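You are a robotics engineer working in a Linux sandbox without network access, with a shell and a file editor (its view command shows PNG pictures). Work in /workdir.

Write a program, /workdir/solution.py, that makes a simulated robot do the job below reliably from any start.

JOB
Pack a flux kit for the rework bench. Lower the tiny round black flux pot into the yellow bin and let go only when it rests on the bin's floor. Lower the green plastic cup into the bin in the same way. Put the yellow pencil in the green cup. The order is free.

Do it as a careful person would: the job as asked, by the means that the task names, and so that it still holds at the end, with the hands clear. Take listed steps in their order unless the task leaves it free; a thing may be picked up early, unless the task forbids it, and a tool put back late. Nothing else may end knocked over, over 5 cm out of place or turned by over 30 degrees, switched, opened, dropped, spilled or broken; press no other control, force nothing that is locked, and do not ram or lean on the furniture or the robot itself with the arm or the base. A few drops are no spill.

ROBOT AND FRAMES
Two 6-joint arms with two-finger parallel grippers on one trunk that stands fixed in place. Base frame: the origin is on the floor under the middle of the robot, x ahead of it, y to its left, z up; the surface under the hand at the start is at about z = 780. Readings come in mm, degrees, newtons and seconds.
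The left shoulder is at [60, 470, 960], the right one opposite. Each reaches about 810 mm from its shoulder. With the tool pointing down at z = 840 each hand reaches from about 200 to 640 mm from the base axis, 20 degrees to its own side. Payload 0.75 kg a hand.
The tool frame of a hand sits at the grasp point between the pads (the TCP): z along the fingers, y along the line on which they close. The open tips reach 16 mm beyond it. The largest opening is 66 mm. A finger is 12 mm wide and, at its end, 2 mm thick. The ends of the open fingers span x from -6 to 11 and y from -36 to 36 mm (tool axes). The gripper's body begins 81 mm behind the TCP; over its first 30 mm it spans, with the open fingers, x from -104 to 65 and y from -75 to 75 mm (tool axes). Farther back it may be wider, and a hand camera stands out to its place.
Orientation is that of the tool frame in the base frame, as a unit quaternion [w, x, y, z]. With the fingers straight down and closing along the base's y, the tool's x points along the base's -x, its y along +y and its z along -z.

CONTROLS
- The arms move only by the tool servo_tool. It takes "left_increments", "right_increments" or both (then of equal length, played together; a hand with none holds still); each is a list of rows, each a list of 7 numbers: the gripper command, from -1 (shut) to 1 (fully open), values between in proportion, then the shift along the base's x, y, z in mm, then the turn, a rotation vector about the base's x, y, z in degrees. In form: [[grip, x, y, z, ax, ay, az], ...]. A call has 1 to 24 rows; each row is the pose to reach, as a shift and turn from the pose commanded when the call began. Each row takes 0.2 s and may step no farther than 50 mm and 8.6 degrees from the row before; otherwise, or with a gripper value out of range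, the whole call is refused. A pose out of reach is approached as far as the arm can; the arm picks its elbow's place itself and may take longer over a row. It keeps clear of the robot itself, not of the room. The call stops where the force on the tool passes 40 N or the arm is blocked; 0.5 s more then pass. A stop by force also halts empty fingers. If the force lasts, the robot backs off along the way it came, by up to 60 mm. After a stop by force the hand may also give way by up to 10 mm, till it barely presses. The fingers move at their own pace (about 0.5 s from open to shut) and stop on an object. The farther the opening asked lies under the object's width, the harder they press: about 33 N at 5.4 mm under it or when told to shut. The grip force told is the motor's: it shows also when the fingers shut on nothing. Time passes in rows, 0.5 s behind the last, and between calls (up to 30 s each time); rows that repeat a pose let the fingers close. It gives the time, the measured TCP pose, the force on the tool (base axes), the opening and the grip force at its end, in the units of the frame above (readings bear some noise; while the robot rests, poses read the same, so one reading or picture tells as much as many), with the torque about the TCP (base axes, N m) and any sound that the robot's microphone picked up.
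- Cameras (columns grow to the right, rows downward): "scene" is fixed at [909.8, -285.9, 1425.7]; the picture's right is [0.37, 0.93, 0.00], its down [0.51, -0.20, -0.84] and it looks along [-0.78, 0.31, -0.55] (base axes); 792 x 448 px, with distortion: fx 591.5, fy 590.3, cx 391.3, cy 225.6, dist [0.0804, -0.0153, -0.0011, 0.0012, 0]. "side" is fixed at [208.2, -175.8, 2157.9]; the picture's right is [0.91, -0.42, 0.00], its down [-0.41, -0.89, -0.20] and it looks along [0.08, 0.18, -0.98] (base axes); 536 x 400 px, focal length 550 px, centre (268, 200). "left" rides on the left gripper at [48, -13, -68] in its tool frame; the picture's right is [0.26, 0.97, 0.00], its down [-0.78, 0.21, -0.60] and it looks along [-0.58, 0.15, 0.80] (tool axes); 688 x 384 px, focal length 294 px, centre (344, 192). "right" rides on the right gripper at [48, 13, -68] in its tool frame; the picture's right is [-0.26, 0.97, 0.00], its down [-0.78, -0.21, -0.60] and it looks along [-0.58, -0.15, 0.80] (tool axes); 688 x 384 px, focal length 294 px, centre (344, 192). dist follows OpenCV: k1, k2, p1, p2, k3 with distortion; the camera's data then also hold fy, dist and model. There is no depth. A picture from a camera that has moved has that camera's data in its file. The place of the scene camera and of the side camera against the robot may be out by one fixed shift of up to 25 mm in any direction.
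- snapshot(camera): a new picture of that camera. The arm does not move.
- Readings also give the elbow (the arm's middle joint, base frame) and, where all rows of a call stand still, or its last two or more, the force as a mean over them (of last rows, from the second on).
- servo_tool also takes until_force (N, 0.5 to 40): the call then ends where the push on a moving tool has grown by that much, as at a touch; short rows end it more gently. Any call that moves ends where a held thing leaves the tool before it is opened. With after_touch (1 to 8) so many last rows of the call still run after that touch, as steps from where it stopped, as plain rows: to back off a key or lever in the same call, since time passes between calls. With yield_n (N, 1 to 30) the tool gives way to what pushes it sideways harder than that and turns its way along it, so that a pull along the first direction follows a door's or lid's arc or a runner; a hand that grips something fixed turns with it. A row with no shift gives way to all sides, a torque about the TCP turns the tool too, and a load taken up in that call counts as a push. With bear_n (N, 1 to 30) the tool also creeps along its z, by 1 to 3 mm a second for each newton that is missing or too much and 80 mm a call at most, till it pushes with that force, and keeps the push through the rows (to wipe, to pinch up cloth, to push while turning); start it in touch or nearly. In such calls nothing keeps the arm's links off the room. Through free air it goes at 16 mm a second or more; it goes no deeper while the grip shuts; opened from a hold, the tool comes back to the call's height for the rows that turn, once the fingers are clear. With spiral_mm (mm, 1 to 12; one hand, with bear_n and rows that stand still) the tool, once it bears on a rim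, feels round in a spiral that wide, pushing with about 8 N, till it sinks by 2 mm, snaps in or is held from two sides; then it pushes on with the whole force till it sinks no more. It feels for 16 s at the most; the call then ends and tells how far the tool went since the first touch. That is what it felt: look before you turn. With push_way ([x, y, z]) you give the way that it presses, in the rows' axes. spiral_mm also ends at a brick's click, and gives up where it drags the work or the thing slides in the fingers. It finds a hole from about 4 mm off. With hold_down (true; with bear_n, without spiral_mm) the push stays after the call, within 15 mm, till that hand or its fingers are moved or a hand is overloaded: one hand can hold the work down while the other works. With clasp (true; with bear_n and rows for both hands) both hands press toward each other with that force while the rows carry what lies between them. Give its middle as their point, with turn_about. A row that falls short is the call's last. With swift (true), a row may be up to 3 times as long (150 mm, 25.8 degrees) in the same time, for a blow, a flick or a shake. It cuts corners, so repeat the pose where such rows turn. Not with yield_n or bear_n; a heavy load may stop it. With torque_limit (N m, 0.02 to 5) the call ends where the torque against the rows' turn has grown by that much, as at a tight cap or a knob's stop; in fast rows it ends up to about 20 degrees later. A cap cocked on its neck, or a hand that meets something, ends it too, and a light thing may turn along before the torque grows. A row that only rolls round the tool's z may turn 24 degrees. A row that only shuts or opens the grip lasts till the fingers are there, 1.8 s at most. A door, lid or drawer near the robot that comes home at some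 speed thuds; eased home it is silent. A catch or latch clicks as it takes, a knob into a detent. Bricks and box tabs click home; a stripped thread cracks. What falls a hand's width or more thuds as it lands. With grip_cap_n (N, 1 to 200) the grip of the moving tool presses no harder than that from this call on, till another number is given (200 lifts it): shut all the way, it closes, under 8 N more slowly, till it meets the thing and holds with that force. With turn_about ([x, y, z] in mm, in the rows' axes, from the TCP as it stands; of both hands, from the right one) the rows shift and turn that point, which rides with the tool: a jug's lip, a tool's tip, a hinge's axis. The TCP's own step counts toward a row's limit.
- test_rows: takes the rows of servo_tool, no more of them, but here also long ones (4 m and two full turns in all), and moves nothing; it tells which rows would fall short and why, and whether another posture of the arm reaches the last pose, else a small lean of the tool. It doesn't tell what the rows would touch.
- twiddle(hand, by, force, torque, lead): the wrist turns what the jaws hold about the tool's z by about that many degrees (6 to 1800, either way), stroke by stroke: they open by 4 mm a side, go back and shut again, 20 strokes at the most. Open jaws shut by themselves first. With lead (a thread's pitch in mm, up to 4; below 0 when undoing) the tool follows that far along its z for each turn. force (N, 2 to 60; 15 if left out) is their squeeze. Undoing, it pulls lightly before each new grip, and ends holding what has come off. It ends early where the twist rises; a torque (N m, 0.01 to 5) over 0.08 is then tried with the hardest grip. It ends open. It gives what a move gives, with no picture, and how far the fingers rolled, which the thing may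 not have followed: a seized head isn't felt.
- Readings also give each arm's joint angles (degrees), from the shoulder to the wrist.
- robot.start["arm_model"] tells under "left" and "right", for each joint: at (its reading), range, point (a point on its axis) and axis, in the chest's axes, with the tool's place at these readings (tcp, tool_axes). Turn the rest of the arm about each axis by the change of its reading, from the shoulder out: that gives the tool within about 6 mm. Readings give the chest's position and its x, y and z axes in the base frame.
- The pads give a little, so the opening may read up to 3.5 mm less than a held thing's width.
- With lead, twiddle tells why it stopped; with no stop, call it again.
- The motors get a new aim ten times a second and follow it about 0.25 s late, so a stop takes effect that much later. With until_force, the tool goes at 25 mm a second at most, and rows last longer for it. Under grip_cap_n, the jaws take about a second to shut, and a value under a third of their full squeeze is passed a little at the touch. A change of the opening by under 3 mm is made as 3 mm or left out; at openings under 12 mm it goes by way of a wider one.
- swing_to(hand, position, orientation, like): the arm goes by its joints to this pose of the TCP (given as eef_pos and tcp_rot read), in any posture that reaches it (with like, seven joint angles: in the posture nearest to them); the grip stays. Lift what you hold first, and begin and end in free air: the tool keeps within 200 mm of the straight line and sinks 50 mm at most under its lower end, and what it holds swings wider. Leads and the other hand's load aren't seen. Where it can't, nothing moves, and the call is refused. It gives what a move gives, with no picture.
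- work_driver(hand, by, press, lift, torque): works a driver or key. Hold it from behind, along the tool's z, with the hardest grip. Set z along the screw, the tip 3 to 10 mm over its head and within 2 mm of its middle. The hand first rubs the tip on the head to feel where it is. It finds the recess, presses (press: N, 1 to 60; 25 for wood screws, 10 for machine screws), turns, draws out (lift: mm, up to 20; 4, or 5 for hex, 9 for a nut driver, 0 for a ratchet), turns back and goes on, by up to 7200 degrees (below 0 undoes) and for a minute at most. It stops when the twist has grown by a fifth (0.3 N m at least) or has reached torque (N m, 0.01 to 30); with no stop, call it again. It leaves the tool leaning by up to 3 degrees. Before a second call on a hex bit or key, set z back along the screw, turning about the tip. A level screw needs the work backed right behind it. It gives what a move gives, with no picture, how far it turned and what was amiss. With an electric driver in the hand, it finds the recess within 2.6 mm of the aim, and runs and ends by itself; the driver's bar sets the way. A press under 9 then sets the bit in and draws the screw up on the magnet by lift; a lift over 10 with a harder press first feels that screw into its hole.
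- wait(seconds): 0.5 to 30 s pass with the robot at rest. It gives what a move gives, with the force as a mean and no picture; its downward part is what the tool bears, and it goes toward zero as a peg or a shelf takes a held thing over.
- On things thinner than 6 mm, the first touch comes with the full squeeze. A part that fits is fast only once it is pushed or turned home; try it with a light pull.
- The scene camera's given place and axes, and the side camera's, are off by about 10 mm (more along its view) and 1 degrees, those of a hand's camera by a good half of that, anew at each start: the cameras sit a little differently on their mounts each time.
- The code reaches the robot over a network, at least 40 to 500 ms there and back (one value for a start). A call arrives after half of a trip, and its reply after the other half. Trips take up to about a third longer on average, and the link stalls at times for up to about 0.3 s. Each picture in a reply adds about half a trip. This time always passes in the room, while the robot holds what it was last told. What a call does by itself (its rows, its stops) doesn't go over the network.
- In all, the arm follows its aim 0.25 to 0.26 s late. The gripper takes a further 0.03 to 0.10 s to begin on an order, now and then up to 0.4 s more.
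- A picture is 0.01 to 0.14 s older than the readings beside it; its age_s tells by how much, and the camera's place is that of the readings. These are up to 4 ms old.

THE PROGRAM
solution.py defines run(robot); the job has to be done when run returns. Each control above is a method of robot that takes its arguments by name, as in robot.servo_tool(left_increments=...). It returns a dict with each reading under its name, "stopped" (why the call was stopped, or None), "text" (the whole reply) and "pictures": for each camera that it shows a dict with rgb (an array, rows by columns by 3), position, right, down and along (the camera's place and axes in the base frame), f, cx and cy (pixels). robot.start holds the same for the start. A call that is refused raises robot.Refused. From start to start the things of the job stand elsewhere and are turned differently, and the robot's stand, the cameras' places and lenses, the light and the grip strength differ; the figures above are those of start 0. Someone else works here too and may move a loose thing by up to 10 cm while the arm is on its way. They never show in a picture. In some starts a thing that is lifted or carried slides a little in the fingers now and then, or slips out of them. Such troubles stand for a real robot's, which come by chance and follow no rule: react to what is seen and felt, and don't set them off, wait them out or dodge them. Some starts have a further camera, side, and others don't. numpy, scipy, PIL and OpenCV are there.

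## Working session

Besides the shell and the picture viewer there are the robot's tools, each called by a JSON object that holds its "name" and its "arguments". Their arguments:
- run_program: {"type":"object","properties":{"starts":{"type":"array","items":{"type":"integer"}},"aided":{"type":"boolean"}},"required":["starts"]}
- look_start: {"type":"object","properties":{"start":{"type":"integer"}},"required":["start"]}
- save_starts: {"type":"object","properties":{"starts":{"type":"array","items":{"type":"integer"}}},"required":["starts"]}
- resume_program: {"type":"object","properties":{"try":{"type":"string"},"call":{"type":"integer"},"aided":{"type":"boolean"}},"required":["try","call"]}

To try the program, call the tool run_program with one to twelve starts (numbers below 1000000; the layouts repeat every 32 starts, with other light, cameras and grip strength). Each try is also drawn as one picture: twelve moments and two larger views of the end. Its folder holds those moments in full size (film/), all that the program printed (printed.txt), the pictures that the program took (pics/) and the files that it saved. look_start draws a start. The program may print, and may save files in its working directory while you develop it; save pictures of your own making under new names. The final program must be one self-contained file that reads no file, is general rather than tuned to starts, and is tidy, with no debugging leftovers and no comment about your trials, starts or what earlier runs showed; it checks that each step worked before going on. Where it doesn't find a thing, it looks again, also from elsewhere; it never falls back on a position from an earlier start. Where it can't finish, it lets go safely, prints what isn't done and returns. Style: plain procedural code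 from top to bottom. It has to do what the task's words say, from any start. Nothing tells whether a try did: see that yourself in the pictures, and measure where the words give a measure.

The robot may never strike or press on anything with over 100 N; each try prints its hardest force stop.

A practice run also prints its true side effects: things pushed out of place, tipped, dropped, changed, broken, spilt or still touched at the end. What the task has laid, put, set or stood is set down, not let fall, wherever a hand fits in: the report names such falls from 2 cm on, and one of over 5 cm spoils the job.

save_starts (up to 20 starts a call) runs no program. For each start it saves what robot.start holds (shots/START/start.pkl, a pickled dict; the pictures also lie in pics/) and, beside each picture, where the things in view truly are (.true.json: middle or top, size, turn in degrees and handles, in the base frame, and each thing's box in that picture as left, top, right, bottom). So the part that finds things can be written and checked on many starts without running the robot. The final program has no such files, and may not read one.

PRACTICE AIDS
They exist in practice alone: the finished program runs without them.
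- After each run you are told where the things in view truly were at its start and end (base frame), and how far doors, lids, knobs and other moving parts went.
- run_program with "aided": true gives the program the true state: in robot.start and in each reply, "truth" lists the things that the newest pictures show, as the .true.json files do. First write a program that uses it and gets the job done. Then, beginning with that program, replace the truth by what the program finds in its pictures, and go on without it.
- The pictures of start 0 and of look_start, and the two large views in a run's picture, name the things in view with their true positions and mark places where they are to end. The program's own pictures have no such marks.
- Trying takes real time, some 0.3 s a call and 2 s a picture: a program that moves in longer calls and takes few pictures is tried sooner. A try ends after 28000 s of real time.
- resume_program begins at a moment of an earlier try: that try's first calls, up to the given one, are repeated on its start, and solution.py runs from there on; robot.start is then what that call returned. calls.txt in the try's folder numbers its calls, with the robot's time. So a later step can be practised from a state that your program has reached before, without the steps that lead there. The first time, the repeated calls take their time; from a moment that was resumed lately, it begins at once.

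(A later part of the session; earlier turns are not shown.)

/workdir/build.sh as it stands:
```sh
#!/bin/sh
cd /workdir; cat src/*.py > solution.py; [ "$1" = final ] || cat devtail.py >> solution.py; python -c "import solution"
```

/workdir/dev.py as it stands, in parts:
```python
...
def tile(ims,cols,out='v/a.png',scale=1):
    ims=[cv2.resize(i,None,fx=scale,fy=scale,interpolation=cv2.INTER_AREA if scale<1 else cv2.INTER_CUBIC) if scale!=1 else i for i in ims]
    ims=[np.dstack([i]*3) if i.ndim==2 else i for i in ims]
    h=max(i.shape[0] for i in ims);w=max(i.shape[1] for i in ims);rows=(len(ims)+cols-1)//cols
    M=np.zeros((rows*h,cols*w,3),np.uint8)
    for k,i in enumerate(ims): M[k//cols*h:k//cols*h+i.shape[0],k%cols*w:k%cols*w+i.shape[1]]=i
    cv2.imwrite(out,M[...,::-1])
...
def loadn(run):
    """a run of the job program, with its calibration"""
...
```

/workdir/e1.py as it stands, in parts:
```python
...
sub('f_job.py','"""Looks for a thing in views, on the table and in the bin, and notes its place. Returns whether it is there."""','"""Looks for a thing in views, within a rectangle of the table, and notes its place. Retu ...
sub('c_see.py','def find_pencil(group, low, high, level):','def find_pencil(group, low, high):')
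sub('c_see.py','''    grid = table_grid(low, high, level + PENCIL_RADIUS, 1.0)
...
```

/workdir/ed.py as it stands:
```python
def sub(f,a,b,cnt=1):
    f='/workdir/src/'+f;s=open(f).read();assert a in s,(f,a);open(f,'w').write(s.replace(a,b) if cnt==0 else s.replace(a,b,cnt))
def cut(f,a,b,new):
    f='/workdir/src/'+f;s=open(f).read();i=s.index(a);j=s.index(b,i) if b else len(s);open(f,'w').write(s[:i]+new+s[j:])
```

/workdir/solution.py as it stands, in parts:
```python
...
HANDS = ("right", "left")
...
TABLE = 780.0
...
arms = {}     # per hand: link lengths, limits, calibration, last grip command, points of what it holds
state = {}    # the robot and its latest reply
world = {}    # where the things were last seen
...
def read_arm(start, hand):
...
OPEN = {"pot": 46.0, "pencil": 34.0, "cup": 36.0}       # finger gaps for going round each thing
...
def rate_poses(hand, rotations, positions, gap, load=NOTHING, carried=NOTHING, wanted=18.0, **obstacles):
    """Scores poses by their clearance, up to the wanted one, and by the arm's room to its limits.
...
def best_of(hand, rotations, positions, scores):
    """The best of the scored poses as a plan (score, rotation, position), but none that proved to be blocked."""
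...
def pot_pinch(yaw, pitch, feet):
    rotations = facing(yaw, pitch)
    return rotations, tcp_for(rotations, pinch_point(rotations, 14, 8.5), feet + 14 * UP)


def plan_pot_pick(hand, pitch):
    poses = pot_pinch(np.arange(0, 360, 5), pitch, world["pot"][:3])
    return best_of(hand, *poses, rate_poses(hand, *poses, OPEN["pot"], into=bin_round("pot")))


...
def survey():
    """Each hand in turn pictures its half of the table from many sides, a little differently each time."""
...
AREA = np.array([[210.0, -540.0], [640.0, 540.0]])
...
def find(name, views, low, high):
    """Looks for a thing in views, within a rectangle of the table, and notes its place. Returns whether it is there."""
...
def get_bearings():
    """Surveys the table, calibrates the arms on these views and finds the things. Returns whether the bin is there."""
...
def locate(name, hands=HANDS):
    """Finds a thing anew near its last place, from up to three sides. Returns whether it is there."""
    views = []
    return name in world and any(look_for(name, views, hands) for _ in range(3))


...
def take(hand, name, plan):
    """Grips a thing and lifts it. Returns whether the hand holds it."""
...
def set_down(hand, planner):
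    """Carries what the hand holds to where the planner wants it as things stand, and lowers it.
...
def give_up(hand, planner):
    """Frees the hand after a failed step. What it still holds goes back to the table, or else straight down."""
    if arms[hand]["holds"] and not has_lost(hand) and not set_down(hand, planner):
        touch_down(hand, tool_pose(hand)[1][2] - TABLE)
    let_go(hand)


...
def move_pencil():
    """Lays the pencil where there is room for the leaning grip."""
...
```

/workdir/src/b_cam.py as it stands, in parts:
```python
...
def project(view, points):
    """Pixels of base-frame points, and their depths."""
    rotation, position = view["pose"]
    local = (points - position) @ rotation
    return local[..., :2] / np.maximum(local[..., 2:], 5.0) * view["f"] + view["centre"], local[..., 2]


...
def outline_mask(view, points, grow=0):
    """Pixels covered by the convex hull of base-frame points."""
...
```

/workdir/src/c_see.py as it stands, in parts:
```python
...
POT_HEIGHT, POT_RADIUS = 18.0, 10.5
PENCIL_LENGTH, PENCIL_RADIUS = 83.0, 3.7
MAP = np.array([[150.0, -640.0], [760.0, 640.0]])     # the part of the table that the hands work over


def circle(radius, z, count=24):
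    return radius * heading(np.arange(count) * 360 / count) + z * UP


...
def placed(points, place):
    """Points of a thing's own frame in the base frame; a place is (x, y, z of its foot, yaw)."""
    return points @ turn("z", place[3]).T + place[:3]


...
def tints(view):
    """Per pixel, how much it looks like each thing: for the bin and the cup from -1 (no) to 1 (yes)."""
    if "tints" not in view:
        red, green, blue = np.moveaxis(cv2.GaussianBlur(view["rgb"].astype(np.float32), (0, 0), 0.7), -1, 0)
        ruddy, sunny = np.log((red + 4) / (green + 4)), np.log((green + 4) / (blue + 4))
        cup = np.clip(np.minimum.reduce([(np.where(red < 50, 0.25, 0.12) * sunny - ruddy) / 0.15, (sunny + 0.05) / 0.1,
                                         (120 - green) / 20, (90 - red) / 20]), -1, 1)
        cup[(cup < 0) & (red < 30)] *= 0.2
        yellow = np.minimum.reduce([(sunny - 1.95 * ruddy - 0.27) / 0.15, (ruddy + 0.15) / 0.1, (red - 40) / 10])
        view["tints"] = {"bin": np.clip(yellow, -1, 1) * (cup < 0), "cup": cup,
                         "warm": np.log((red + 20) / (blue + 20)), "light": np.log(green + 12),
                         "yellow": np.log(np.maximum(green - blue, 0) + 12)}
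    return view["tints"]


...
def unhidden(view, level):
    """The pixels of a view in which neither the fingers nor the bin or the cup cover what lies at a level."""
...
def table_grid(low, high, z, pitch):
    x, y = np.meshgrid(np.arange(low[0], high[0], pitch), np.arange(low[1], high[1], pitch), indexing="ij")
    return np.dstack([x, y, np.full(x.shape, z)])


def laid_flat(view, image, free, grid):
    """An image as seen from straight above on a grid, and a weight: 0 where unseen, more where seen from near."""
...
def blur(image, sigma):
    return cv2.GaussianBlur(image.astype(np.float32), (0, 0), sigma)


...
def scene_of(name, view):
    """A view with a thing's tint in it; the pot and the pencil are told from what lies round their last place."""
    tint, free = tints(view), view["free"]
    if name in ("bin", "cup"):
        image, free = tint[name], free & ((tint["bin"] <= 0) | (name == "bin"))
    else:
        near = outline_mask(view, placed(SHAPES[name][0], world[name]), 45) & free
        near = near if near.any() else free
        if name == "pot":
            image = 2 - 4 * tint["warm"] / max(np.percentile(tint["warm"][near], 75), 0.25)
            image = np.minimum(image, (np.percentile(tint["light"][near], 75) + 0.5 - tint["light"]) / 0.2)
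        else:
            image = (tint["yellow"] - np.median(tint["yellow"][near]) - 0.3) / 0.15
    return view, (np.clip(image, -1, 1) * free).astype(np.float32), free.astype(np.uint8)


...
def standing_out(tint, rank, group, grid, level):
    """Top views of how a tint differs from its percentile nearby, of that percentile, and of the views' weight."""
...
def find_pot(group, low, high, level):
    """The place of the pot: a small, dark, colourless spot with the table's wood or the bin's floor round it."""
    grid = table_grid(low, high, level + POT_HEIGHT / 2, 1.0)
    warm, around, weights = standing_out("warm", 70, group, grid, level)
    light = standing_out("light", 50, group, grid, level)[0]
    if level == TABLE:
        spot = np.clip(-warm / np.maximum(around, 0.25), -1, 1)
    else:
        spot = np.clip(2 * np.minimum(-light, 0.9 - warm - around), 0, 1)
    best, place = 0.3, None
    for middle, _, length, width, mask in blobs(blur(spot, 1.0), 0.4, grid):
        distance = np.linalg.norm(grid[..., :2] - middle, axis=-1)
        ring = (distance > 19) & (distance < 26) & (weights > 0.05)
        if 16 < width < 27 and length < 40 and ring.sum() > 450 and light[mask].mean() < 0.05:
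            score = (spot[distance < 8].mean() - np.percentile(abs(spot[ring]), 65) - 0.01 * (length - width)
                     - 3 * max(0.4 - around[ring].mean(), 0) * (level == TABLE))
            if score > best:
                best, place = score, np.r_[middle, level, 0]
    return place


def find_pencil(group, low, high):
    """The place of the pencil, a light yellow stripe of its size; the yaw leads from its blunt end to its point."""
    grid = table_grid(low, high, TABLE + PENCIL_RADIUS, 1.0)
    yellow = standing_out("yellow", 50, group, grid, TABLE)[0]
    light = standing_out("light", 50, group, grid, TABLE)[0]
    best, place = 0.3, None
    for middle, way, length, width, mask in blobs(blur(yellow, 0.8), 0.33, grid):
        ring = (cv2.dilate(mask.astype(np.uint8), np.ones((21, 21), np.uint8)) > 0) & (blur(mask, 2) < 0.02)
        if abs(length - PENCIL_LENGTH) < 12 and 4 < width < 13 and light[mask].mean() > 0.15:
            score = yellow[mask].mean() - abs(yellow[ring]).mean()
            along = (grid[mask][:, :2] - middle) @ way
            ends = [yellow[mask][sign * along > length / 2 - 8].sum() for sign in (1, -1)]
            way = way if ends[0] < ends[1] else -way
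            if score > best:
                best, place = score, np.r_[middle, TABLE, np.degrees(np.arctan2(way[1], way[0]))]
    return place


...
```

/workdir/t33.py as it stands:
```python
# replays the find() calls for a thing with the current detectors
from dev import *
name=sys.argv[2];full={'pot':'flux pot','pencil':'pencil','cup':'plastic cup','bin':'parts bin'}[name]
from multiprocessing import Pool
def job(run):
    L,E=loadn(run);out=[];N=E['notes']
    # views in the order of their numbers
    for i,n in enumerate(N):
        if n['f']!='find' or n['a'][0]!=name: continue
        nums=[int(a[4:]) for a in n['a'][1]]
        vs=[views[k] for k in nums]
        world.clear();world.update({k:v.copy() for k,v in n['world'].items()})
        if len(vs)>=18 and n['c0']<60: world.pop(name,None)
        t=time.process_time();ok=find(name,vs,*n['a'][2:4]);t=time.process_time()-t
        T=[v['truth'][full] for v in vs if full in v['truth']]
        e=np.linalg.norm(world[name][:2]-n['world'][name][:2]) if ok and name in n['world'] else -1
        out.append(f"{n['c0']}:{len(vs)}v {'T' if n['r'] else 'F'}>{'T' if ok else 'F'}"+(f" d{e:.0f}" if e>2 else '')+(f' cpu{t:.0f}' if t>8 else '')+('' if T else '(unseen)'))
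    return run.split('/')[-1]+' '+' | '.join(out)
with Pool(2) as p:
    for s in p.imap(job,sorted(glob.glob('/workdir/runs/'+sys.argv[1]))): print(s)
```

```bash
cd /workdir && cat > exptail3.py <<'EOF'

def _truth(name):
    T=state['reply'].get('truth') or [];T=T['things'] if isinstance(T,dict) else T
    p=[t for t in T if t['name'].split()[-1]==name]
    return p[0] if p else None
def _run(robot):
    state.update(robot=robot, reply=robot.start, surveys=0, blocked=[], put=set())
    arms.update({hand: read_arm(robot.start, hand) for hand in HANDS})
    paper=np.array(_truth('list')['centre'])
    get_bearings()
    keep=state['clutter']
    for off in ([-5,60],[-55,75],[-10,-30]):
        spot=np.r_[paper[:2]+off,TABLE]
        globals()['free_spots']=lambda *a:spot[None]
        state['clutter']=[(top,np.full(im.shape,200.0)) for top,im in keep]
        ok=locate('pencil');print('pencil located',ok,world['pencil'].round(),_truth('pencil') and _truth('pencil')['centre'])
        if not ok and _truth('pencil'): world['pencil'][:2]=_truth('pencil')['centre'][:2]
        move_pencil()
    print('pencil located',locate('pencil'),world['pencil'].round())
    for off in ([-20,-80],[-65,-85]):
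        ok=locate('pot');print('pot located',ok,world['pot'].round(),_truth('pot') and _truth('pot')['centre'])
        if not ok and _truth('pot'): world['pot'][:2]=_truth('pot')['centre'][:2]
        spot=np.r_[paper[:2]+off,TABLE]
        poses=pot_pinch(np.arange(0,360,5),-22,spot)
        plan=best_of('right',*poses,rate_poses('right',*poses,OPEN['pot']))
        pick=plan_pot_pick('right',-22)
        print(plan[0],pick[0])
        if np.isfinite(plan[0]) and not(take('right','pot',pick) and set_down('right',lambda:plan)): give_up('right',lambda:pick)
    print('pot located',locate('pot'),world['pot'].round())
    views=survey()
    print(find('pencil',views,*AREA),find('pot',views,*AREA),world)
EOF
./build.sh && cat exptail3.py >> solution.py && python -c "import solution"
```

```text
(no output)
```

{"name": "run_program", "arguments": {"starts": [17,32,42], "aided": true}}

```text
start 17: the program ran to its end; ended at 398 s after 236 calls; force stops 0; side effects: none; picture: runs/018_start17/film.png
truly, at the start (base frame, mm): flux pot middle [457.0, -254.0, 789.0], turned 146.0 degrees; parts bin middle [329.0, -33.0, 843.0], turned -51.0 degrees; plastic cup middle [391.0, 160.0, 833.0], turned -60.0 degrees; pencil middle [263.0, 311.0, 784.0], turned 149.0 degrees; glue box middle [320.0, -368.0, 789.0], turned -90.0 degrees; build list middle [560.0, 43.0, 780.0], its own corners [[518.0, 155.0, 780.0], [489.0, -53.0, 780.0], [603.0, -69.0, 780.0], [632.0, 139.0, 780.0]], 100% lying open
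truly, at the end (base frame, mm): flux pot middle [536.0, -34.0, 790.0], turned 96.0 degrees; parts bin middle [329.0, -33.0, 843.0], turned -51.0 degrees; plastic cup middle [391.0, 160.0, 833.0], turned -60.0 degrees; pencil middle [285.0, 230.0, 784.0], turned 136.0 degrees; glue box middle [320.0, -368.0, 789.0], turned -90.0 degrees; test jig power switch middle [545.0, 441.0, 827.0], slid to 0.0 (shut 0.0, open 12.0); test jig erase button middle [584.0, 391.0, 821.0], slid to -0.0 (shut 0.0, open 2.0); test jig test button middle [584.0, 435.0, 821.0], slid to -0.0 (shut 0.0, open 2.0); test jig flash button middle [584.0, 479.0, 821.0], slid to -0.0 (shut 0.0, open 2.0); case back middle [530.0, -470.0, 785.0], turned -90.0 degrees; smudged case back middle [530.0, -518.0, 785.0], turned -90.0 degrees; test jig middle [615.0, 435.0, 809.0], turned -90.0 degrees; circuit board middle [535.0, -405.0, 790.0], turned -55.0 degrees; open watch head middle [535.0, -405.0, 789.0], turned -90.0 degrees; build list middle [565.0, 39.0, 780.0], its own corners [[527.0, 153.0, 780.0], [490.0, -54.0, 780.0], [603.0, -74.0, 780.0], [640.0, 133.0, 780.0]], 100% lying open; circuit board middle [540.0, -350.0, 790.0], turned -90.0 degrees
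truly, parts that move: test jig erase button slides from 0 (shut) to 2 (open) mm: -0 at the start, -0 to -0 on the way, -0 at the end; test jig power switch slides from 0 (shut) to 12 (open) mm: 0 at the start, 0 to 0 on the way, 0 at the end; top gift box lid turns from 0 (shut) to 150 (open) degrees: -0 at the start, -0 to -0 on the way, -0 at the end; middle gift box lid turns from 0 (shut) to 150 (open) degrees: -0 at the start, -0 to -0 on the way, -0 at the end; bottom gift box lid turns from 0 (shut) to 150 (open) degrees: -0 at the start, -0 to -0 on the way, -0 at the end; test jig clamp turns from 0 (shut) to 100 (open) degrees: -0 at the start, -0 to -0 on the way, -0 at the end; second part of the stud strap turns from -40 (shut) to 40 (open) degrees: -0.1 at the start, -0.1 to -0.1 on the way, -0.1 at the end; test jig test button slides from 0 (shut) to 2 (open) mm: -0 at the start, -0 to -0 on the way, -0 at the end
pencil located True [267. 306. 780. 149.] [263.0, 311.0, 784.0]
pencil located True [267. 307. 780. 149.] [263.0, 311.0, 784.0]
pencil located True [288. 224. 780. 136.] [285.0, 230.0, 784.0]
pencil located True [289. 224. 780. 136.]
pot located True [ 453. -256.  780.    0.] [457.0, -254.0, 789.0]
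11.623237924514036 28.86839081376555
pot located False [542. -37. 780.   0.] [536.0, -34.0, 790.0]
16.836306002451675 11.08156275113176
pot located False [536. -34. 780.   0.]
True False {'bin': array([328.71971782, -35.33522243, 780.        , 309.2084096 ]), 'cup': array([392.11753988, 155.98671627, 780.        ,   0.        ]), 'pot': array([536., -34., 780.,   0.]), 'pencil': array([288.81193159, 223.43993234, 780.        , 136.01147188])}

start 32: the program ran to its end; ended at 267 s after 150 calls; force stops 0; side effects: none; picture: runs/018_start32/film.png
truly, at the start (base frame, mm): flux pot middle [332.0, -262.0, 789.0], turned -106.0 degrees; parts bin middle [364.0, -55.0, 843.0], turned 160.0 degrees; plastic cup middle [385.0, 213.0, 833.0], turned 149.0 degrees; pencil middle [253.0, 332.0, 784.0], turned -85.0 degrees; build list middle [560.0, 43.0, 780.0], its own corners [[518.0, 155.0, 780.0], [489.0, -53.0, 780.0], [603.0, -69.0, 780.0], [632.0, 139.0, 780.0]], 100% lying open; test jig power switch middle [545.0, 441.0, 827.0], slid to 0.0 (shut 0.0, open 12.0); glue box middle [320.0, -368.0, 789.0], turned -90.0 degrees; test jig erase button middle [584.0, 391.0, 821.0], slid to -0.0 (shut 0.0, open 2.0)
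truly, at the end (base frame, mm): flux pot middle [259.0, -303.0, 789.0], turned -105.0 degrees; parts bin middle [364.0, -55.0, 843.0], turned 160.0 degrees; plastic cup middle [385.0, 213.0, 833.0], turned 149.0 degrees; pencil middle [253.0, 332.0, 784.0], turned -85.0 degrees; glue box middle [320.0, -368.0, 789.0], turned -90.0 degrees; test jig power switch middle [545.0, 441.0, 827.0], slid to 0.0 (shut 0.0, open 12.0); test jig erase button middle [584.0, 391.0, 821.0], slid to -0.0 (shut 0.0, open 2.0); test jig test button middle [584.0, 435.0, 821.0], slid to -0.0 (shut 0.0, open 2.0); test jig flash button middle [584.0, 479.0, 821.0], slid to -0.0 (shut 0.0, open 2.0); test jig middle [615.0, 435.0, 809.0], turned -90.0 degrees; build list middle [560.0, 43.0, 780.0], its own corners [[518.0, 155.0, 780.0], [489.0, -53.0, 780.0], [603.0, -69.0, 780.0], [632.0, 139.0, 780.0]], 100% lying open; circuit board middle [535.0, -405.0, 790.0], turned -55.0 degrees; open watch head middle [535.0, -405.0, 789.0], turned -90.0 degrees; circuit board middle [540.0, -350.0, 790.0], turned -90.0 degrees; open watch head middle [540.0, -350.0, 789.0], turned -90.0 degrees
truly, parts that move: test jig power switch slides from 0 (shut) to 12 (open) mm: 0 at the start, 0 to 0 on the way, 0 at the end; test jig erase button slides from 0 (shut) to 2 (open) mm: -0 at the start, -0 to -0 on the way, -0 at the end; test jig flash button slides from 0 (shut) to 2 (open) mm: -0 at the start, -0 to -0 on the way, -0 at the end; test jig test button slides from 0 (shut) to 2 (open) mm: -0 at the start, -0 to -0 on the way, -0 at the end; top gift box lid turns from 0 (shut) to 150 (open) degrees: -0 at the start, -0 to -0 on the way, -0 at the end; bottom gift box lid turns from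 0 (shut) to 150 (open) degrees: -0 at the start, -0 to -0 on the way, -0 at the end; test jig clamp turns from 0 (shut) to 100 (open) degrees: -0 at the start, -0 to -0 on the way, -0 at the end; second part of the stud strap turns from -40 (shut) to 40 (open) degrees: -0.1 at the start, -0.1 to -0.1 on the way, -0.1 at the end
pencil located True [255. 332. 780. -85.] [253.0, 332.0, 784.0]
pencil located True [255. 331. 780. -84.] [253.0, 332.0, 784.0]
pencil located True [255. 331. 780. -85.] [253.0, 332.0, 784.0]
pencil located True [255. 332. 780. -84.]
pot located True [ 331. -261.  780.    0.] [332.0, -262.0, 789.0]
15.21515589614366 28.0273198342644
pot located True [ 257. -303.  780.    0.] [259.0, -303.0, 789.0]
-inf 27.935311488576406
pot located True [ 259. -302.  780.    0.]
True True {'bin': array([364.97986834, -55.01903513, 780.        , 159.66371259]), 'cup': array([386.25621033, 211.52623749, 780.        ,   0.        ]), 'pot': array([ 257.14315889, -303.00889126,  780.        ,    0.        ]), 'pencil': array([254.32123954, 334.98863797, 780.        , -86.36316903])}

start 42: the program ran to its end; ended at 364 s after 218 calls; force stops 0; side effects: none; picture: runs/018_start42/film.png
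truly, at the start (base frame, mm): flux pot middle [254.0, -275.0, 789.0], turned -112.0 degrees; parts bin middle [322.0, -91.0, 843.0], turned 75.0 degrees; plastic cup middle [324.0, 89.0, 833.0], turned 96.0 degrees; pencil middle [353.0, 262.0, 784.0], turned -145.0 degrees; glue box middle [320.0, -418.0, 789.0], turned -90.0 degrees; build list middle [560.0, -7.0, 780.0], its own corners [[518.0, 105.0, 780.0], [489.0, -103.0, 780.0], [603.0, -119.0, 780.0], [632.0, 89.0, 780.0]], 100% lying open
truly, at the end (base frame, mm): flux pot middle [488.0, -89.0, 789.0], turned -92.0 degrees; parts bin middle [322.0, -91.0, 843.0], turned 75.0 degrees; plastic cup middle [324.0, 89.0, 833.0], turned 96.0 degrees; pencil middle [353.0, 262.0, 784.0], turned -145.0 degrees; glue box middle [320.0, -418.0, 789.0], turned -90.0 degrees; test jig power switch middle [545.0, 391.0, 827.0], slid to 0.0 (shut 0.0, open 12.0); test jig erase button middle [584.0, 341.0, 821.0], slid to -0.0 (shut 0.0, open 2.0); test jig test button middle [584.0, 385.0, 821.0], slid to -0.0 (shut 0.0, open 2.0); test jig middle [615.0, 385.0, 809.0], turned -90.0 degrees; circuit board middle [535.0, -455.0, 790.0], turned -55.0 degrees; open watch head middle [535.0, -455.0, 789.0], turned -90.0 degrees; case back middle [530.0, -520.0, 785.0], turned -90.0 degrees; circuit board middle [540.0, -400.0, 790.0], turned -90.0 degrees; open watch head middle [540.0, -400.0, 789.0], turned -90.0 degrees; test jig clamp middle [667.0, 415.0, 837.0], turned to -0.0 degrees (shut 0.0, open 100.0)
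truly, parts that move: test jig power switch slides from 0 (shut) to 12 (open) mm: 0 at the start, 0 to 0 on the way, 0 at the end; test jig test button slides from 0 (shut) to 2 (open) mm: -0 at the start, -0 to -0 on the way, -0 at the end; top gift box lid turns from 0 (shut) to 150 (open) degrees: -0 at the start, -0 to -0 on the way, -0 at the end; bottom gift box lid turns from 0 (shut) to 150 (open) degrees: -0 at the start, -0 to -0 on the way, -0 at the end; middle gift box lid turns from 0 (shut) to 150 (open) degrees: -0 at the start, -0 to -0 on the way, -0 at the end; test jig erase button slides from 0 (shut) to 2 (open) mm: -0 at the start, -0 to -0 on the way, -0 at the end; test jig flash button slides from 0 (shut) to 2 (open) mm: -0 at the start, -0 to -0 on the way, -0 at the end; test jig clamp turns from 0 (shut) to 100 (open) degrees: -0 at the start, -0 to -0 on the way, -0 at the end
pencil located True [ 363.  260.  780. -146.] [353.0, 262.0, 784.0]
pencil located True [ 363.  260.  780. -146.] [353.0, 262.0, 784.0]
pencil located True [ 363.  260.  780. -146.] [353.0, 262.0, 784.0]
pencil located True [ 363.  260.  780. -146.]
pot located True [ 256. -278.  780.    0.] [254.0, -275.0, 789.0]
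25.96424342522161 27.98401031504549
pot located True [ 267. -217.  780.    0.] [264.0, -216.0, 789.0]
17.315299037480937 27.617054557211304
pot located False [495. -90. 780.   0.]
True False {'bin': array([325.98439079, -94.86984865, 780.        ,  74.97593656]), 'cup': array([330.03232765,  86.00664997, 780.        ,   0.        ]), 'pot': array([494.77888615, -90.35540692, 780.        ,   0.        ]), 'pencil': array([ 362.97817256,  260.26399358,  780.        , -145.66590988])}
```

```bash
cd /workdir && cat > t37.py <<'EOF'
from dev import *
ims=[]
for run,c in (('018_start17',(542,-37)),('018_start42',(495,-90))):
    L,E=loadn(run)
    n=[n for n in E['notes'] if n['f']=='find' and n['a'][0]=='pot' and not n['r'] and len(n['a'][1])==3][-1]
    vs=[views[int(a[4:])] for a in n['a'][1]]
    world.clear();world.update(n['world'])
    grid=table_grid(np.array(c)-100,np.array(c)+100,TABLE+9,1.0)
    for v in vs:
        im,w=laid_flat(v,v['rgb'],unhidden(v,TABLE),grid);ims.append(im)
        t=tints(v);f=[laid_flat(v,t[k],v['free'],grid)[0] for k in('warm','light')]
        print(run,'pot',[a[95:105,95:105].mean().round(2) for a in f],'paper',[a[130:150,120:140].mean().round(2) for a in f],'wood',[a[20:40,20:40].mean().round(2) for a in f])
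tile(ims,3,scale=2)
EOF
python t37.py
```

```text
018_start17 pot [np.float32(0.2), np.float32(3.86)] paper [np.float32(0.23), np.float32(5.42)] wood [np.float32(0.75), np.float32(4.28)]
018_start17 pot [np.float32(0.17), np.float32(4.12)] paper [np.float32(0.06), np.float32(5.57)] wood [np.float32(1.28), np.float32(5.26)]
018_start17 pot [np.float32(0.2), np.float32(3.98)] paper [np.float32(0.24), np.float32(5.45)] wood [np.float32(0.72), np.float32(4.58)]
018_start42 pot [np.float32(0.1), np.float32(4.65)] paper [np.float32(0.16), np.float32(5.41)] wood [np.float32(0.61), np.float32(4.25)]
018_start42 pot [np.float32(0.12), np.float32(4.48)] paper [np.float32(0.17), np.float32(5.42)] wood [np.float32(0.67), np.float32(4.11)]
018_start42 pot [np.float32(0.12), np.float32(4.0)] paper [np.float32(0.16), np.float32(5.46)] wood [np.float32(0.91), np.float32(4.59)]
```

View /workdir/v/a.png

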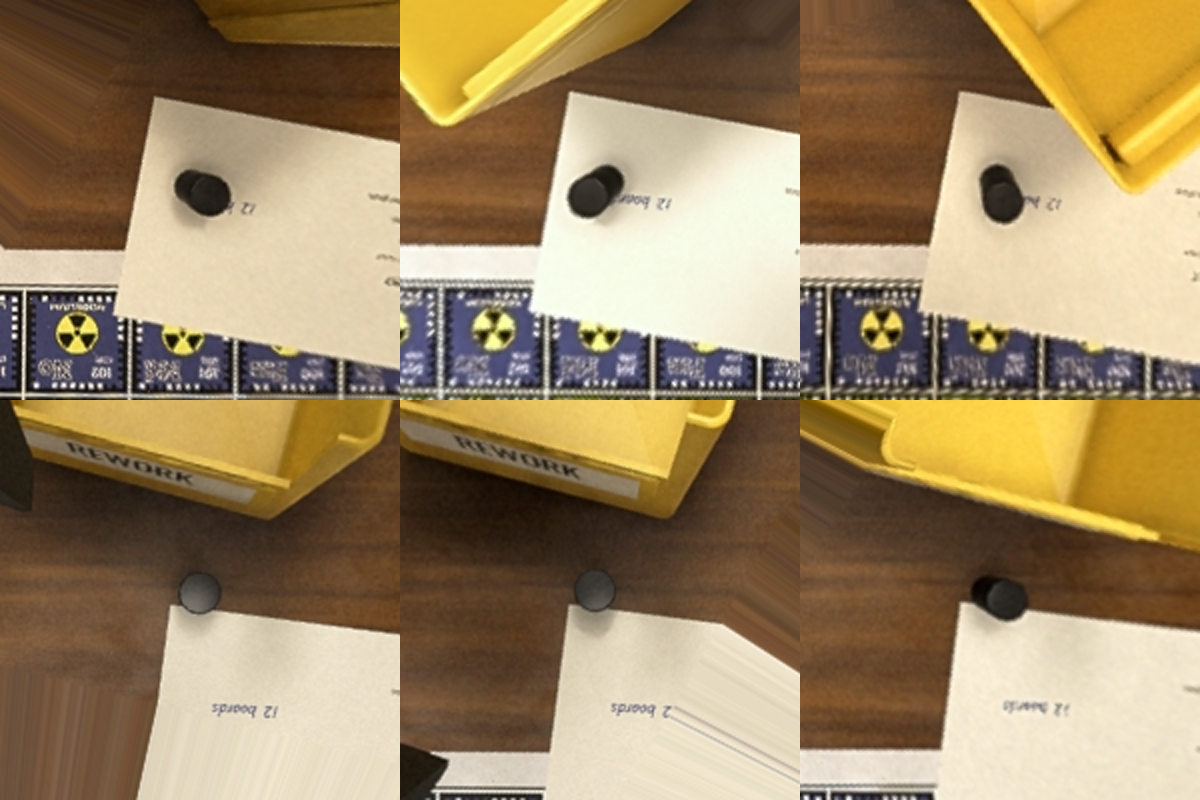

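```bash
cd /workdir && cat > t38.py <<'EOF'
from dev import *
from multiprocessing import Pool
def job(run):
    L,E=loadn(run);P=[];Q=[];W=[]
    W0=[n for n in E['notes'] if n['f']=='get_bearings'][0]['world']
    world.clear();world.update(W0)
    lst=[v['truth']['build list'] for v in views if 'build list' in v['truth']]
    for v in views[:20]:
        t=tints(v);free=unhidden(v,TABLE)
        if lst:
            c=np.array(lst[0]['corners']);c=c.mean(0)+(c-c.mean(0))*0.7
            m=outline_mask(v,c)&free
            if m.sum()>500 and project(v,c)[1].min()>50: P.append(np.median(t['light'][m]))
        m=outline_mask(v,placed(circle(7,18),world['pot']))&free
        if m.sum()>20: Q.append(np.median(t['light'][m]))
        m=(t['warm']>0.5)&(t['bin']<0)&free
        W.append(np.percentile(t['light'][m],90))
    f=lambda x:np.percentile(x,[0,50,100]).round(2) if x else None
    return run.split('/')[-1],'paper',f(P),'pot',f(Q),'wood90',f(W)
with Pool(2) as p:
    for s in p.imap(job,sorted(glob.glob('/workdir/runs/'+sys.argv[1]))): print(*s)
EOF
python t38.py '01[012]_*'
```

```text
multiprocessing.pool.RemoteTraceback: 
"""
Traceback (most recent call last):
  File "/workdir/t38.py", line 5, in job
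    W0=[n for n in E['notes'] if n['f']=='get_bearings'][0]['world']
       ~~~~~~~~~~~~~~~~~~~~~~~~~~~~~~~~~~~~~~~~~~~~~~~~~^^^
IndexError: list index out of range
"""

The above exception was the direct cause of the following exception:

Traceback (most recent call last):
  File "/workdir/t38.py", line 21, in <module>
    for s in p.imap(job,sorted(glob.glob('/workdir/runs/'+sys.argv[1]))): print(*s)
             ~~~~~~^^^^^^^^^^^^^^^^^^^^^^^^^^^^^^^^^^^^^^^^^^^^^^^^^^^^^
IndexError: list index out of range
```

```bash
cd /workdir && sed -i "s/W0=.*/W0=[n for n in E['notes'] if n['f']=='find' and n['a'][0]=='pencil'][0]['world']/" t38.py && python t38.py '01[12]_*'
```

```text
011_start1 paper [5.33 5.43 5.47] pot [4.19 4.27 4.91] wood90 [4.41 4.58 4.83]
011_start11 paper [5.29 5.51 5.58] pot [3.55 3.93 4.4 ] wood90 [4.51 4.65 4.89]
011_start13 paper [5.42 5.52 5.59] pot [3.71 4.06 4.5 ] wood90 [4.6  4.72 4.91]
011_start14 paper [5.4  5.55 5.59] pot [3.87 3.99 4.42] wood90 [4.53 4.7  4.88]
011_start15 paper [5.34 5.46 5.58] pot [3.98 4.15 4.37] wood90 [4.46 4.62 4.74]
011_start2 paper [5.48 5.53 5.56] pot [3.82 4.24 4.67] wood90 [4.67 4.79 4.97]
011_start3 paper [5.36 5.54 5.59] pot [3.83 4.27 4.73] wood90 [4.44 4.67 4.91]
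011_start4 paper [5.51 5.53 5.58] pot [3.89 4.27 4.62] wood90 [4.61 4.78 4.91]
011_start6 paper [5.46 5.51 5.56] pot [3.84 4.17 4.65] wood90 [4.42 4.6  4.79]
011_start7 paper [5.47 5.57 5.58] pot [4.13 4.38 4.56] wood90 [4.58 4.75 4.88]
011_start8 paper [5.43 5.54 5.59] pot [4.16 4.51 4.75] wood90 [4.57 4.76 4.99]
011_start9 paper [5.49 5.57 5.58] pot [3.97 4.47 5.01] wood90 [4.61 4.76 4.97]
012_start16 paper [5.54 5.58 5.59] pot [3.91 4.42 4.71] wood90 [4.77 4.92 5.04]
012_start17 paper [5.35 5.52 5.59] pot [3.95 4.15 4.65] wood90 [4.57 4.69 4.91]
012_start18 paper [5.33 5.48 5.51] pot [3.83 3.97 4.57] wood90 [4.51 4.62 4.9 ]
012_start19 paper [5.48 5.56 5.59] pot [4.18 4.42 4.55] wood90 [4.6  4.84 5.  ]
012_start32 paper [5.39 5.39 5.55] pot [4.15 4.28 4.74] wood90 [4.5  4.64 4.81]
012_start33 paper [5.32 5.46 5.53] pot [4.14 4.23 4.81] wood90 [4.46 4.63 4.74]
012_start34 paper [5.3  5.51 5.58] pot [3.69 4.   4.6 ] wood90 [4.36 4.6  4.77]
012_start35 paper [5.39 5.49 5.59] pot [3.9  4.35 4.72] wood90 [4.58 4.77 5.07]
012_start36 paper [5.51 5.56 5.58] pot [3.8  4.23 4.6 ] wood90 [4.53 4.79 5.01]
012_start37 paper [5.34 5.47 5.55] pot [4.17 4.35 4.85] wood90 [4.36 4.64 4.85]
012_start38 paper [5.24 5.37 5.49] pot [3.81 4.06 4.68] wood90 [4.31 4.5  4.69]
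012_start39 paper [5.43 5.52 5.54] pot [3.98 4.13 4.46] wood90 [4.51 4.63 4.86]
```

```bash
cd /workdir && cat > e2.py <<'EOF'
from ed import *
sub('c_see.py','''        view["tints"] = {"bin": np.clip(yellow, -1, 1) * (cup < 0), "cup": cup,
                         "warm": np.log((red + 20) / (blue + 20)), "light": np.log(green + 12),
''','''        warm, light = np.log((red + 20) / (blue + 20)), np.log(green + 12)
        view["tints"] = {"bin": np.clip(yellow, -1, 1) * (cup < 0), "cup": cup, "warm": warm, "light": light,
                         "ground": np.maximum(warm, np.minimum(3 * (light - PALE), 0.7)),      # wood, yellow or paper
''')
sub('c_see.py','''# the part of the table that the hands work over
''','''# the part of the table that the hands work over
PALE = 5.0                # log brightness that paper has, and neither the table's wood nor the pot
''')
sub('c_see.py','''with the table's wood or the bin's floor round it."""''','''with wood, paper or the bin's floor round it."""''')
sub('c_see.py','standing_out("warm", 70','standing_out("ground", 70')
sub('c_see.py','''            image = 2 - 4 * tint["warm"] / max(np.percentile(tint["warm"][near], 75), 0.25)
            image = np.minimum(image, (np.percentile(tint["light"][near], 75) + 0.5 - tint["light"]) / 0.2)
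''','''            image = 2 - 4 * tint["ground"] / max(np.percentile(tint["ground"][near], 75), 0.25)
''')
sub('c_see.py','''    light = standing_out("light", 50, group, grid, TABLE)[0]
''','''    light, around, _ = standing_out("light", 50, group, grid, TABLE)
    bright = light + np.maximum(around - (PALE - 0.3), 0)
''')
sub('c_see.py','light[mask].mean() > 0.15','bright[mask].mean() > 0.15')
EOF
python e2.py && cat > t39.py <<'EOF'
# candidates of find_pot / find_pencil other than the true thing, in every look at the table (single views and surveys)
from dev import *
from multiprocessing import Pool
import builtins
name=sys.argv[2];full={'pot':'flux pot','pencil':'pencil'}[name]
_blobs=blobs;skip=[None]
def blobs(image,level,grid):
    for b in _blobs(image,level,grid):
        if skip[0] is None or min(np.linalg.norm(b[0]-s) for s in skip[0])>30: yield b
def job(run):
    L,E=loadn(run);out=[]
    W0=[n for n in E['notes'] if n['f']=='find' and n['a'][0]=='pencil'][0]['world']
    world.clear();world.update(W0)
    if name not in W0: return run+' none'
    f=(lambda vs,lo,hi:find_pot(vs,lo,hi,TABLE)) if name=='pot' else find_pencil
    skip[0]=[W0[name][:2]]+[np.array(v['truth'][full]['centre'][:2]) for v in views[:18] if full in v['truth']]
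    p=f(views[:18],*AREA)
    if p is not None: out.append(f'ALL {p[:2].round()}')
    for k,v in enumerate(views[:18]):
        if k%9 in(2,3,4): continue
        lo,hi=(AREA[0],[640,0]) if k<9 else ([210,0],AREA[1])
        if (k<9)!=(name=='pot'): continue
        p=f([v],np.array(lo,float),np.array(hi,float))
        if p is not None: out.append(f'{k}:{p[:2].round()}')
    return run.split('/')[-1]+' '+' '.join(out)
with Pool(2) as p:
    for s in p.imap(job,sorted(glob.glob('/workdir/runs/'+sys.argv[1]))): print(s)
EOF
python t33.py '018_*' pot; python t39.py '01[012]_*' pot
```

```text
018_start17 57:18v T>T cpu11 | 89:1v T>T | 149:1v F>F | 153:2v F>T d5 | 157:3v F>T d6 | 174:1v F>F | 178:2v F>T d3 | 182:3v F>F | 237:18v F>F cpu11
018_start32 57:18v T>T cpu11 | 74:1v T>T | 93:1v T>T | 96:1v T>T | 151:18v T>T cpu11
018_start42 57:18v T>T cpu9 | 75:1v T>T | 98:1v T>T | 155:1v F>T d3 | 160:2v F>F | 164:3v F>T | 219:18v F>T d3 cpu9
010_start0 ALL [ 333. -261.] 1:[ 332. -259.] 5:[ 334. -262.] 7:[ 334. -263.] 8:[ 335. -261.]
010_start10 ALL [ 257. -278.] 5:[ 258. -281.] 6:[ 258. -279.]
010_start12 ALL [ 333. -330.] 0:[ 595. -521.] 1:[ 330. -327.] 5:[ 332. -331.] 7:[ 332. -332.] 8:[ 335. -330.]
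010_start5 ALL [ 446. -388.] 0:[ 447. -388.] 1:[ 445. -388.] 5:[ 613. -467.]
011_start1 ALL [ 506. -414.] 0:[ 504. -414.] 6:[ 503. -414.] 7:[ 570. -526.]
011_start11 ALL [ 241. -285.] 5:[ 241. -286.] 6:[ 241. -284.]
011_start13 ALL [ 316. -376.] 0:[ 316. -374.] 7:[ 315. -376.] 8:[ 316. -375.]
011_start14 ALL [ 465. -167.] 5:[ 465. -168.] 6:[ 465. -168.] 8:[ 464. -167.]
011_start15 ALL [ 456. -293.] 0:[ 457. -292.] 5:[ 456. -295.] 7:[ 456. -293.] 8:[ 455. -292.]
011_start2 ALL [ 336. -247.] 1:[ 335. -244.] 5:[ 337. -250.] 6:[ 334. -249.] 8:[ 339. -246.]
011_start3 ALL [ 329. -304.] 7:[ 329. -306.] 8:[ 330. -304.]
011_start4 ALL [ 358. -219.] 5:[ 360. -221.] 6:[ 358. -222.] 8:[ 621. -344.]
011_start6 ALL [ 315. -255.] 1:[ 622. -505.] 5:[ 317. -258.] 6:[ 314. -258.] 7:[ 625. -512.]
011_start7 ALL [ 462. -299.] 0:[ 460. -298.] 5:[ 461. -302.] 6:[ 460. -300.] 8:[ 459. -299.]
011_start8 ALL [ 385. -274.] 0:[ 385. -273.] 5:[ 623. -385.] 7:[ 386. -277.] 8:[ 387. -274.]
011_start9 ALL [ 333. -321.] 0:[ 334. -319.] 1:[ 331. -320.] 5:[ 570. -446.] 7:[ 332. -322.] 8:[ 334. -322.]
012_start16 ALL [ 317. -282.] 0:[ 589. -467.] 1:[ 316. -281.] 5:[ 318. -284.] 7:[ 318. -285.] 8:[ 320. -283.]
012_start17 ALL [ 455. -256.] 5:[ 455. -257.] 6:[ 456. -258.] 7:[ 455. -256.] 8:[ 455. -256.]
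012_start18 ALL [ 509. -249.] 5:[ 508. -249.] 6:[ 510. -251.] 7:[ 509. -249.] 8:[ 510. -248.]
012_start19 ALL [ 418. -336.] 0:[ 418. -336.] 6:[ 572. -524.] 7:[ 417. -339.] 8:[ 418. -337.]
012_start32 ALL [ 334. -261.] 1:[ 332. -259.] 5:[ 334. -263.] 7:[ 335. -263.] 8:[ 336. -260.]
012_start33 ALL [ 507. -415.] 0:[ 506. -414.] 1:[ 505. -416.] 6:[ 505. -414.] 7:[ 573. -525.]
012_start34 ALL [ 335. -245.] 1:[ 333. -242.] 5:[ 336. -247.] 6:[ 333. -248.] 8:[ 336. -244.]
012_start35 ALL [ 329. -303.] 5:[ 329. -305.] 7:[ 329. -306.] 8:[ 331. -303.]
012_start36 ALL [ 360. -217.] 0:[ 614. -408.] 1:[ 633. -479.] 5:[ 361. -219.] 6:[ 358. -219.] 8:[ 361. -217.]
012_start37 ALL [ 447. -388.] 0:[ 448. -388.] 5:[ 446. -389.] 6:[ 445. -388.] 8:[ 447. -389.]
012_start38 ALL [ 315. -254.] 5:[ 317. -257.] 6:[ 314. -257.]
012_start39 ALL [ 462. -299.] 0:[ 461. -297.] 5:[ 461. -300.] 6:[ 461. -301.] 8:[ 460. -299.]
```

```bash
cd /workdir && python - <<'EOF'
s=open('t39.py').read()
s=s.replace("def job(run):","import dev;dev.blobs=blobs\nif len(sys.argv)>3: dev.PALE=float(sys.argv[3])\ndef job(run):")
s=s.replace("print(s)","print(s) if ' ' in s.strip() else 0")
open('t39.py','w').write(s)
EOF
python t39.py '01[012]_*' pot; echo OLD; python t39.py '01[012]_*' pot 9
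```

```text
010_start12 0:[ 595. -521.] 7:[ 589. -522.]
010_start5 0:[ 522. -526.] 5:[ 613. -467.]
011_start1 7:[ 570. -526.]
011_start11 ALL [ 621. -465.]
011_start13 0:[ 596. -515.] 7:[ 586. -518.]
011_start14 ALL [ 588. -519.]
011_start4 5:[ 616. -401.] 6:[ 621. -477.] 8:[ 621. -344.]
011_start6 1:[ 622. -505.] 7:[ 625. -512.]
011_start7 ALL [ 588. -521.]
011_start8 5:[ 623. -385.] 7:[ 622. -522.]
011_start9 5:[ 570. -446.]
012_start16 ALL [ 589. -519.] 0:[ 589. -467.] 1:[ 589. -520.] 7:[ 583. -515.]
012_start17 7:[ 514. -476.]
012_start19 0:[ 580. -524.] 6:[ 572. -524.] 7:[ 573. -526.]
012_start32 7:[ 521. -521.]
012_start33 7:[ 573. -525.]
012_start36 0:[ 614. -408.] 1:[ 633. -479.] 6:[ 622. -522.]
012_start37 ALL [ 612. -471.] 0:[ 522. -528.] 5:[ 609. -470.] 6:[ 608. -471.]
012_start38 6:[ 628. -499.]
OLD
```

```bash
cd /workdir && cat > t40.py <<'EOF'
from dev import *
from multiprocessing import Pool
def cands(group,low,high,level=TABLE):
    grid = table_grid(low, high, level + POT_HEIGHT / 2, 1.0)
    warm, around, weights = standing_out("ground", 70, group, grid, level)
    light,lg,_ = standing_out("light", 50, group, grid, level)
    spot = np.clip(-warm / np.maximum(around, 0.25), -1, 1)
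    for middle, _, length, width, mask in blobs(blur(spot, 1.0), 0.4, grid):
        distance = np.linalg.norm(grid[..., :2] - middle, axis=-1)
        ring = (distance > 19) & (distance < 26) & (weights > 0.05)
        if 16 < width < 27 and length < 40 and ring.sum() > 450 and light[mask].mean() < 0.05:
            score = (spot[distance < 8].mean() - np.percentile(abs(spot[ring]), 65) - 0.01 * (length - width)- 3 * max(0.4 - around[ring].mean(), 0))
            if score>0.2: yield middle, f"{middle.round()} s{score:.2f} core{spot[distance<8].mean():.2f} r65 {np.percentile(abs(spot[ring]), 65):.2f} r90 {np.percentile(abs(spot[ring]), 90):.2f} {length:.0f}x{width:.0f} light{(light+lg)[distance<8].mean():.2f} pale{((light+lg)[ring]>5.05).mean():.2f}"
def job(run):
    L,E=loadn(run);out=[]
    if '018' in run:
        for n in E['notes']:
            if n['f']=='find' and n['a'][0]=='pot' and not n['r']:
                world.clear();world.update(n['world']);vs=[views[int(a[4:])] for a in n['a'][1]]
                out+=[f'TRUE {len(vs)} '+s for m,s in cands(vs,world['pot'][:2]-80,world['pot'][:2]+80)] or [f'TRUE {len(vs)} none']
    else:
        world.clear();world.update([n for n in E['notes'] if n['f']=='find' and n['a'][0]=='pencil'][0]['world'])
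        for g in [views[:18]]+[[views[k]] for k in (0,1,5,6,7,8)]:
            out+=[f'{len(g)} '+s for m,s in cands(g,np.array([450.,-540]),np.array([640.,-300])) if np.linalg.norm(m-world['pot'][:2])>30]
    return [run.split('/')[-1]+' '+s for s in out]
with Pool(2) as p:
    for s in p.imap(job,sorted(glob.glob('/workdir/runs/018_*')+glob.glob('/workdir/runs/01[012]_*'))):
        for x in s: print(x)
EOF
python t40.py
```

```text
010_start12 1 [ 595. -521.] s0.42 core0.59 r65 0.00 r90 0.04 35x18 light5.01 pale1.00
010_start12 1 [ 589. -522.] s0.43 core0.53 r65 0.00 r90 0.09 36x26 light5.05 pale0.98
010_start5 1 [ 522. -526.] s0.47 core0.60 r65 0.00 r90 0.00 30x18 light5.00 pale1.00
010_start5 1 [ 613. -467.] s0.42 core0.75 r65 0.17 r90 0.36 35x18 light4.99 pale1.00
011_start1 1 [ 577. -524.] s0.28 core0.53 r65 0.12 r90 0.32 37x25 light5.01 pale0.99
011_start1 1 [ 581. -530.] s0.26 core0.43 r65 0.00 r90 0.05 34x18 light5.18 pale1.00
011_start1 1 [ 570. -526.] s0.60 core0.75 r65 0.00 r90 0.25 35x20 light4.96 pale1.00
011_start11 18 [ 621. -465.] s0.29 core0.57 r65 0.08 r90 0.30 36x17 light5.03 pale1.00
011_start13 18 [ 593. -519.] s0.30 core0.40 r65 0.00 r90 0.16 36x26 light5.19 pale1.00
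011_start13 1 [ 596. -515.] s0.34 core0.52 r65 0.00 r90 0.00 35x17 light5.10 pale1.00
011_start13 1 [ 586. -518.] s0.49 core0.61 r65 0.00 r90 0.08 37x26 light5.00 pale0.97
011_start4 1 [ 616. -401.] s0.52 core0.75 r65 0.10 r90 0.26 38x25 light4.07 pale0.96
011_start4 1 [ 619. -523.] s0.48 core0.58 r65 0.00 r90 0.10 35x25 light4.92 pale0.99
011_start4 1 [ 621. -477.] s0.48 core0.60 r65 0.00 r90 0.09 35x24 light5.02 pale0.99
011_start4 1 [ 621. -344.] s0.75 core0.94 r65 0.04 r90 0.31 38x23 light4.12 pale1.00
011_start6 18 [ 621. -509.] s0.28 core0.57 r65 0.09 r90 0.32 38x18 light5.09 pale1.00
011_start6 1 [ 622. -505.] s0.31 core0.55 r65 0.06 r90 0.33 37x19 light5.10 pale1.00
011_start6 1 [ 620. -444.] s0.24 core0.59 r65 0.17 r90 0.34 40x22 light5.05 pale0.96
011_start6 1 [ 625. -512.] s0.72 core0.80 r65 0.06 r90 0.30 29x27 light4.82 pale0.99
011_start7 18 [ 588. -521.] s0.38 core0.50 r65 0.00 r90 0.31 38x27 light5.14 pale0.98
011_start8 1 [ 623. -384.] s0.71 core0.89 r65 0.05 r90 0.74 35x23 light4.17 pale1.00
011_start8 1 [ 622. -522.] s0.46 core0.57 r65 0.00 r90 0.13 35x24 light5.03 pale0.98
011_start9 1 [ 570. -446.] s0.70 core0.85 r65 0.01 r90 0.26 40x26 light4.19 pale0.97
012_start16 18 [ 589. -519.] s0.39 core0.58 r65 0.03 r90 0.18 34x19 light5.05 pale1.00
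012_start16 1 [ 587. -516.] s0.45 core0.57 r65 0.00 r90 0.19 36x25 light4.99 pale0.99
012_start16 1 [ 589. -467.] s0.47 core0.64 r65 0.00 r90 0.06 35x18 light5.00 pale1.00
012_start16 1 [ 589. -520.] s0.39 core0.53 r65 0.00 r90 0.01 35x21 light5.10 pale1.00
012_start16 1 [ 583. -515.] s0.47 core0.58 r65 0.01 r90 0.21 36x26 light4.89 pale0.98
012_start17 1 [ 514. -476.] s0.37 core0.61 r65 0.04 r90 0.11 38x17 light4.94 pale0.99
012_start19 1 [ 580. -524.] s0.48 core0.65 r65 0.00 r90 0.10 34x17 light5.05 pale1.00
012_start19 1 [ 572. -525.] s0.54 core0.65 r65 0.00 r90 0.22 36x24 light5.00 pale0.98
012_start19 1 [ 573. -526.] s0.55 core0.69 r65 0.02 r90 0.20 34x23 light5.01 pale0.99
012_start32 1 [ 521. -521.] s0.34 core0.63 r65 0.10 r90 0.40 38x19 light4.78 pale0.99
012_start33 1 [ 573. -525.] s0.49 core0.75 r65 0.13 r90 0.38 39x25 light4.91 pale0.97
012_start36 1 [ 614. -408.] s0.66 core0.88 r65 0.00 r90 0.00 38x16 light3.93 pale0.99
012_start36 1 [ 633. -479.] s0.32 core0.48 r65 0.00 r90 0.10 35x18 light5.15 pale1.00
012_start36 1 [ 622. -522.] s0.49 core0.62 r65 0.00 r90 0.21 38x25 light4.97 pale0.97
012_start36 1 [ 624. -476.] s0.44 core0.55 r65 0.00 r90 0.27 37x27 light5.08 pale0.97
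012_start37 18 [ 612. -471.] s0.50 core0.55 r65 0.02 r90 0.11 19x16 light5.05 pale1.00
012_start37 1 [ 522. -528.] s0.58 core0.70 r65 0.00 r90 0.00 31x19 light4.97 pale0.99
012_start37 1 [ 609. -470.] s0.61 core0.66 r65 0.00 r90 0.15 30x25 light5.02 pale1.00
012_start37 1 [ 608. -471.] s0.52 core0.63 r65 0.00 r90 0.10 29x18 light5.00 pale1.00
012_start38 1 [ 628. -499.] s0.31 core0.84 r65 0.35 r90 0.59 38x20 light4.88 pale1.00
012_start38 1 [ 620. -507.] s0.28 core0.64 r65 0.21 r90 0.41 39x23 light5.00 pale0.86
018_start17 TRUE 1 none
018_start17 TRUE 2 [537. -37.] s0.64 core0.72 r65 0.03 r90 0.09 30x24 light3.93 pale1.00
018_start17 TRUE 3 [536. -36.] s0.66 core0.71 r65 0.03 r90 0.06 29x27 light3.94 pale1.00
018_start17 TRUE 1 none
018_start17 TRUE 2 [537. -37.] s0.54 core0.72 r65 0.12 r90 0.29 32x26 light3.89 pale1.00
018_start17 TRUE 3 none
018_start17 TRUE 18 none
018_start42 TRUE 1 [492. -91.] s0.62 core0.81 r65 0.19 r90 0.27 24x23 light4.53 pale0.31
018_start42 TRUE 2 none
018_start42 TRUE 3 [493. -91.] s0.61 core0.80 r65 0.17 r90 0.22 26x24 light4.36 pale0.32
018_start42 TRUE 18 [496. -93.] s0.62 core0.75 r65 0.09 r90 0.15 25x22 light4.08 pale0.37
```

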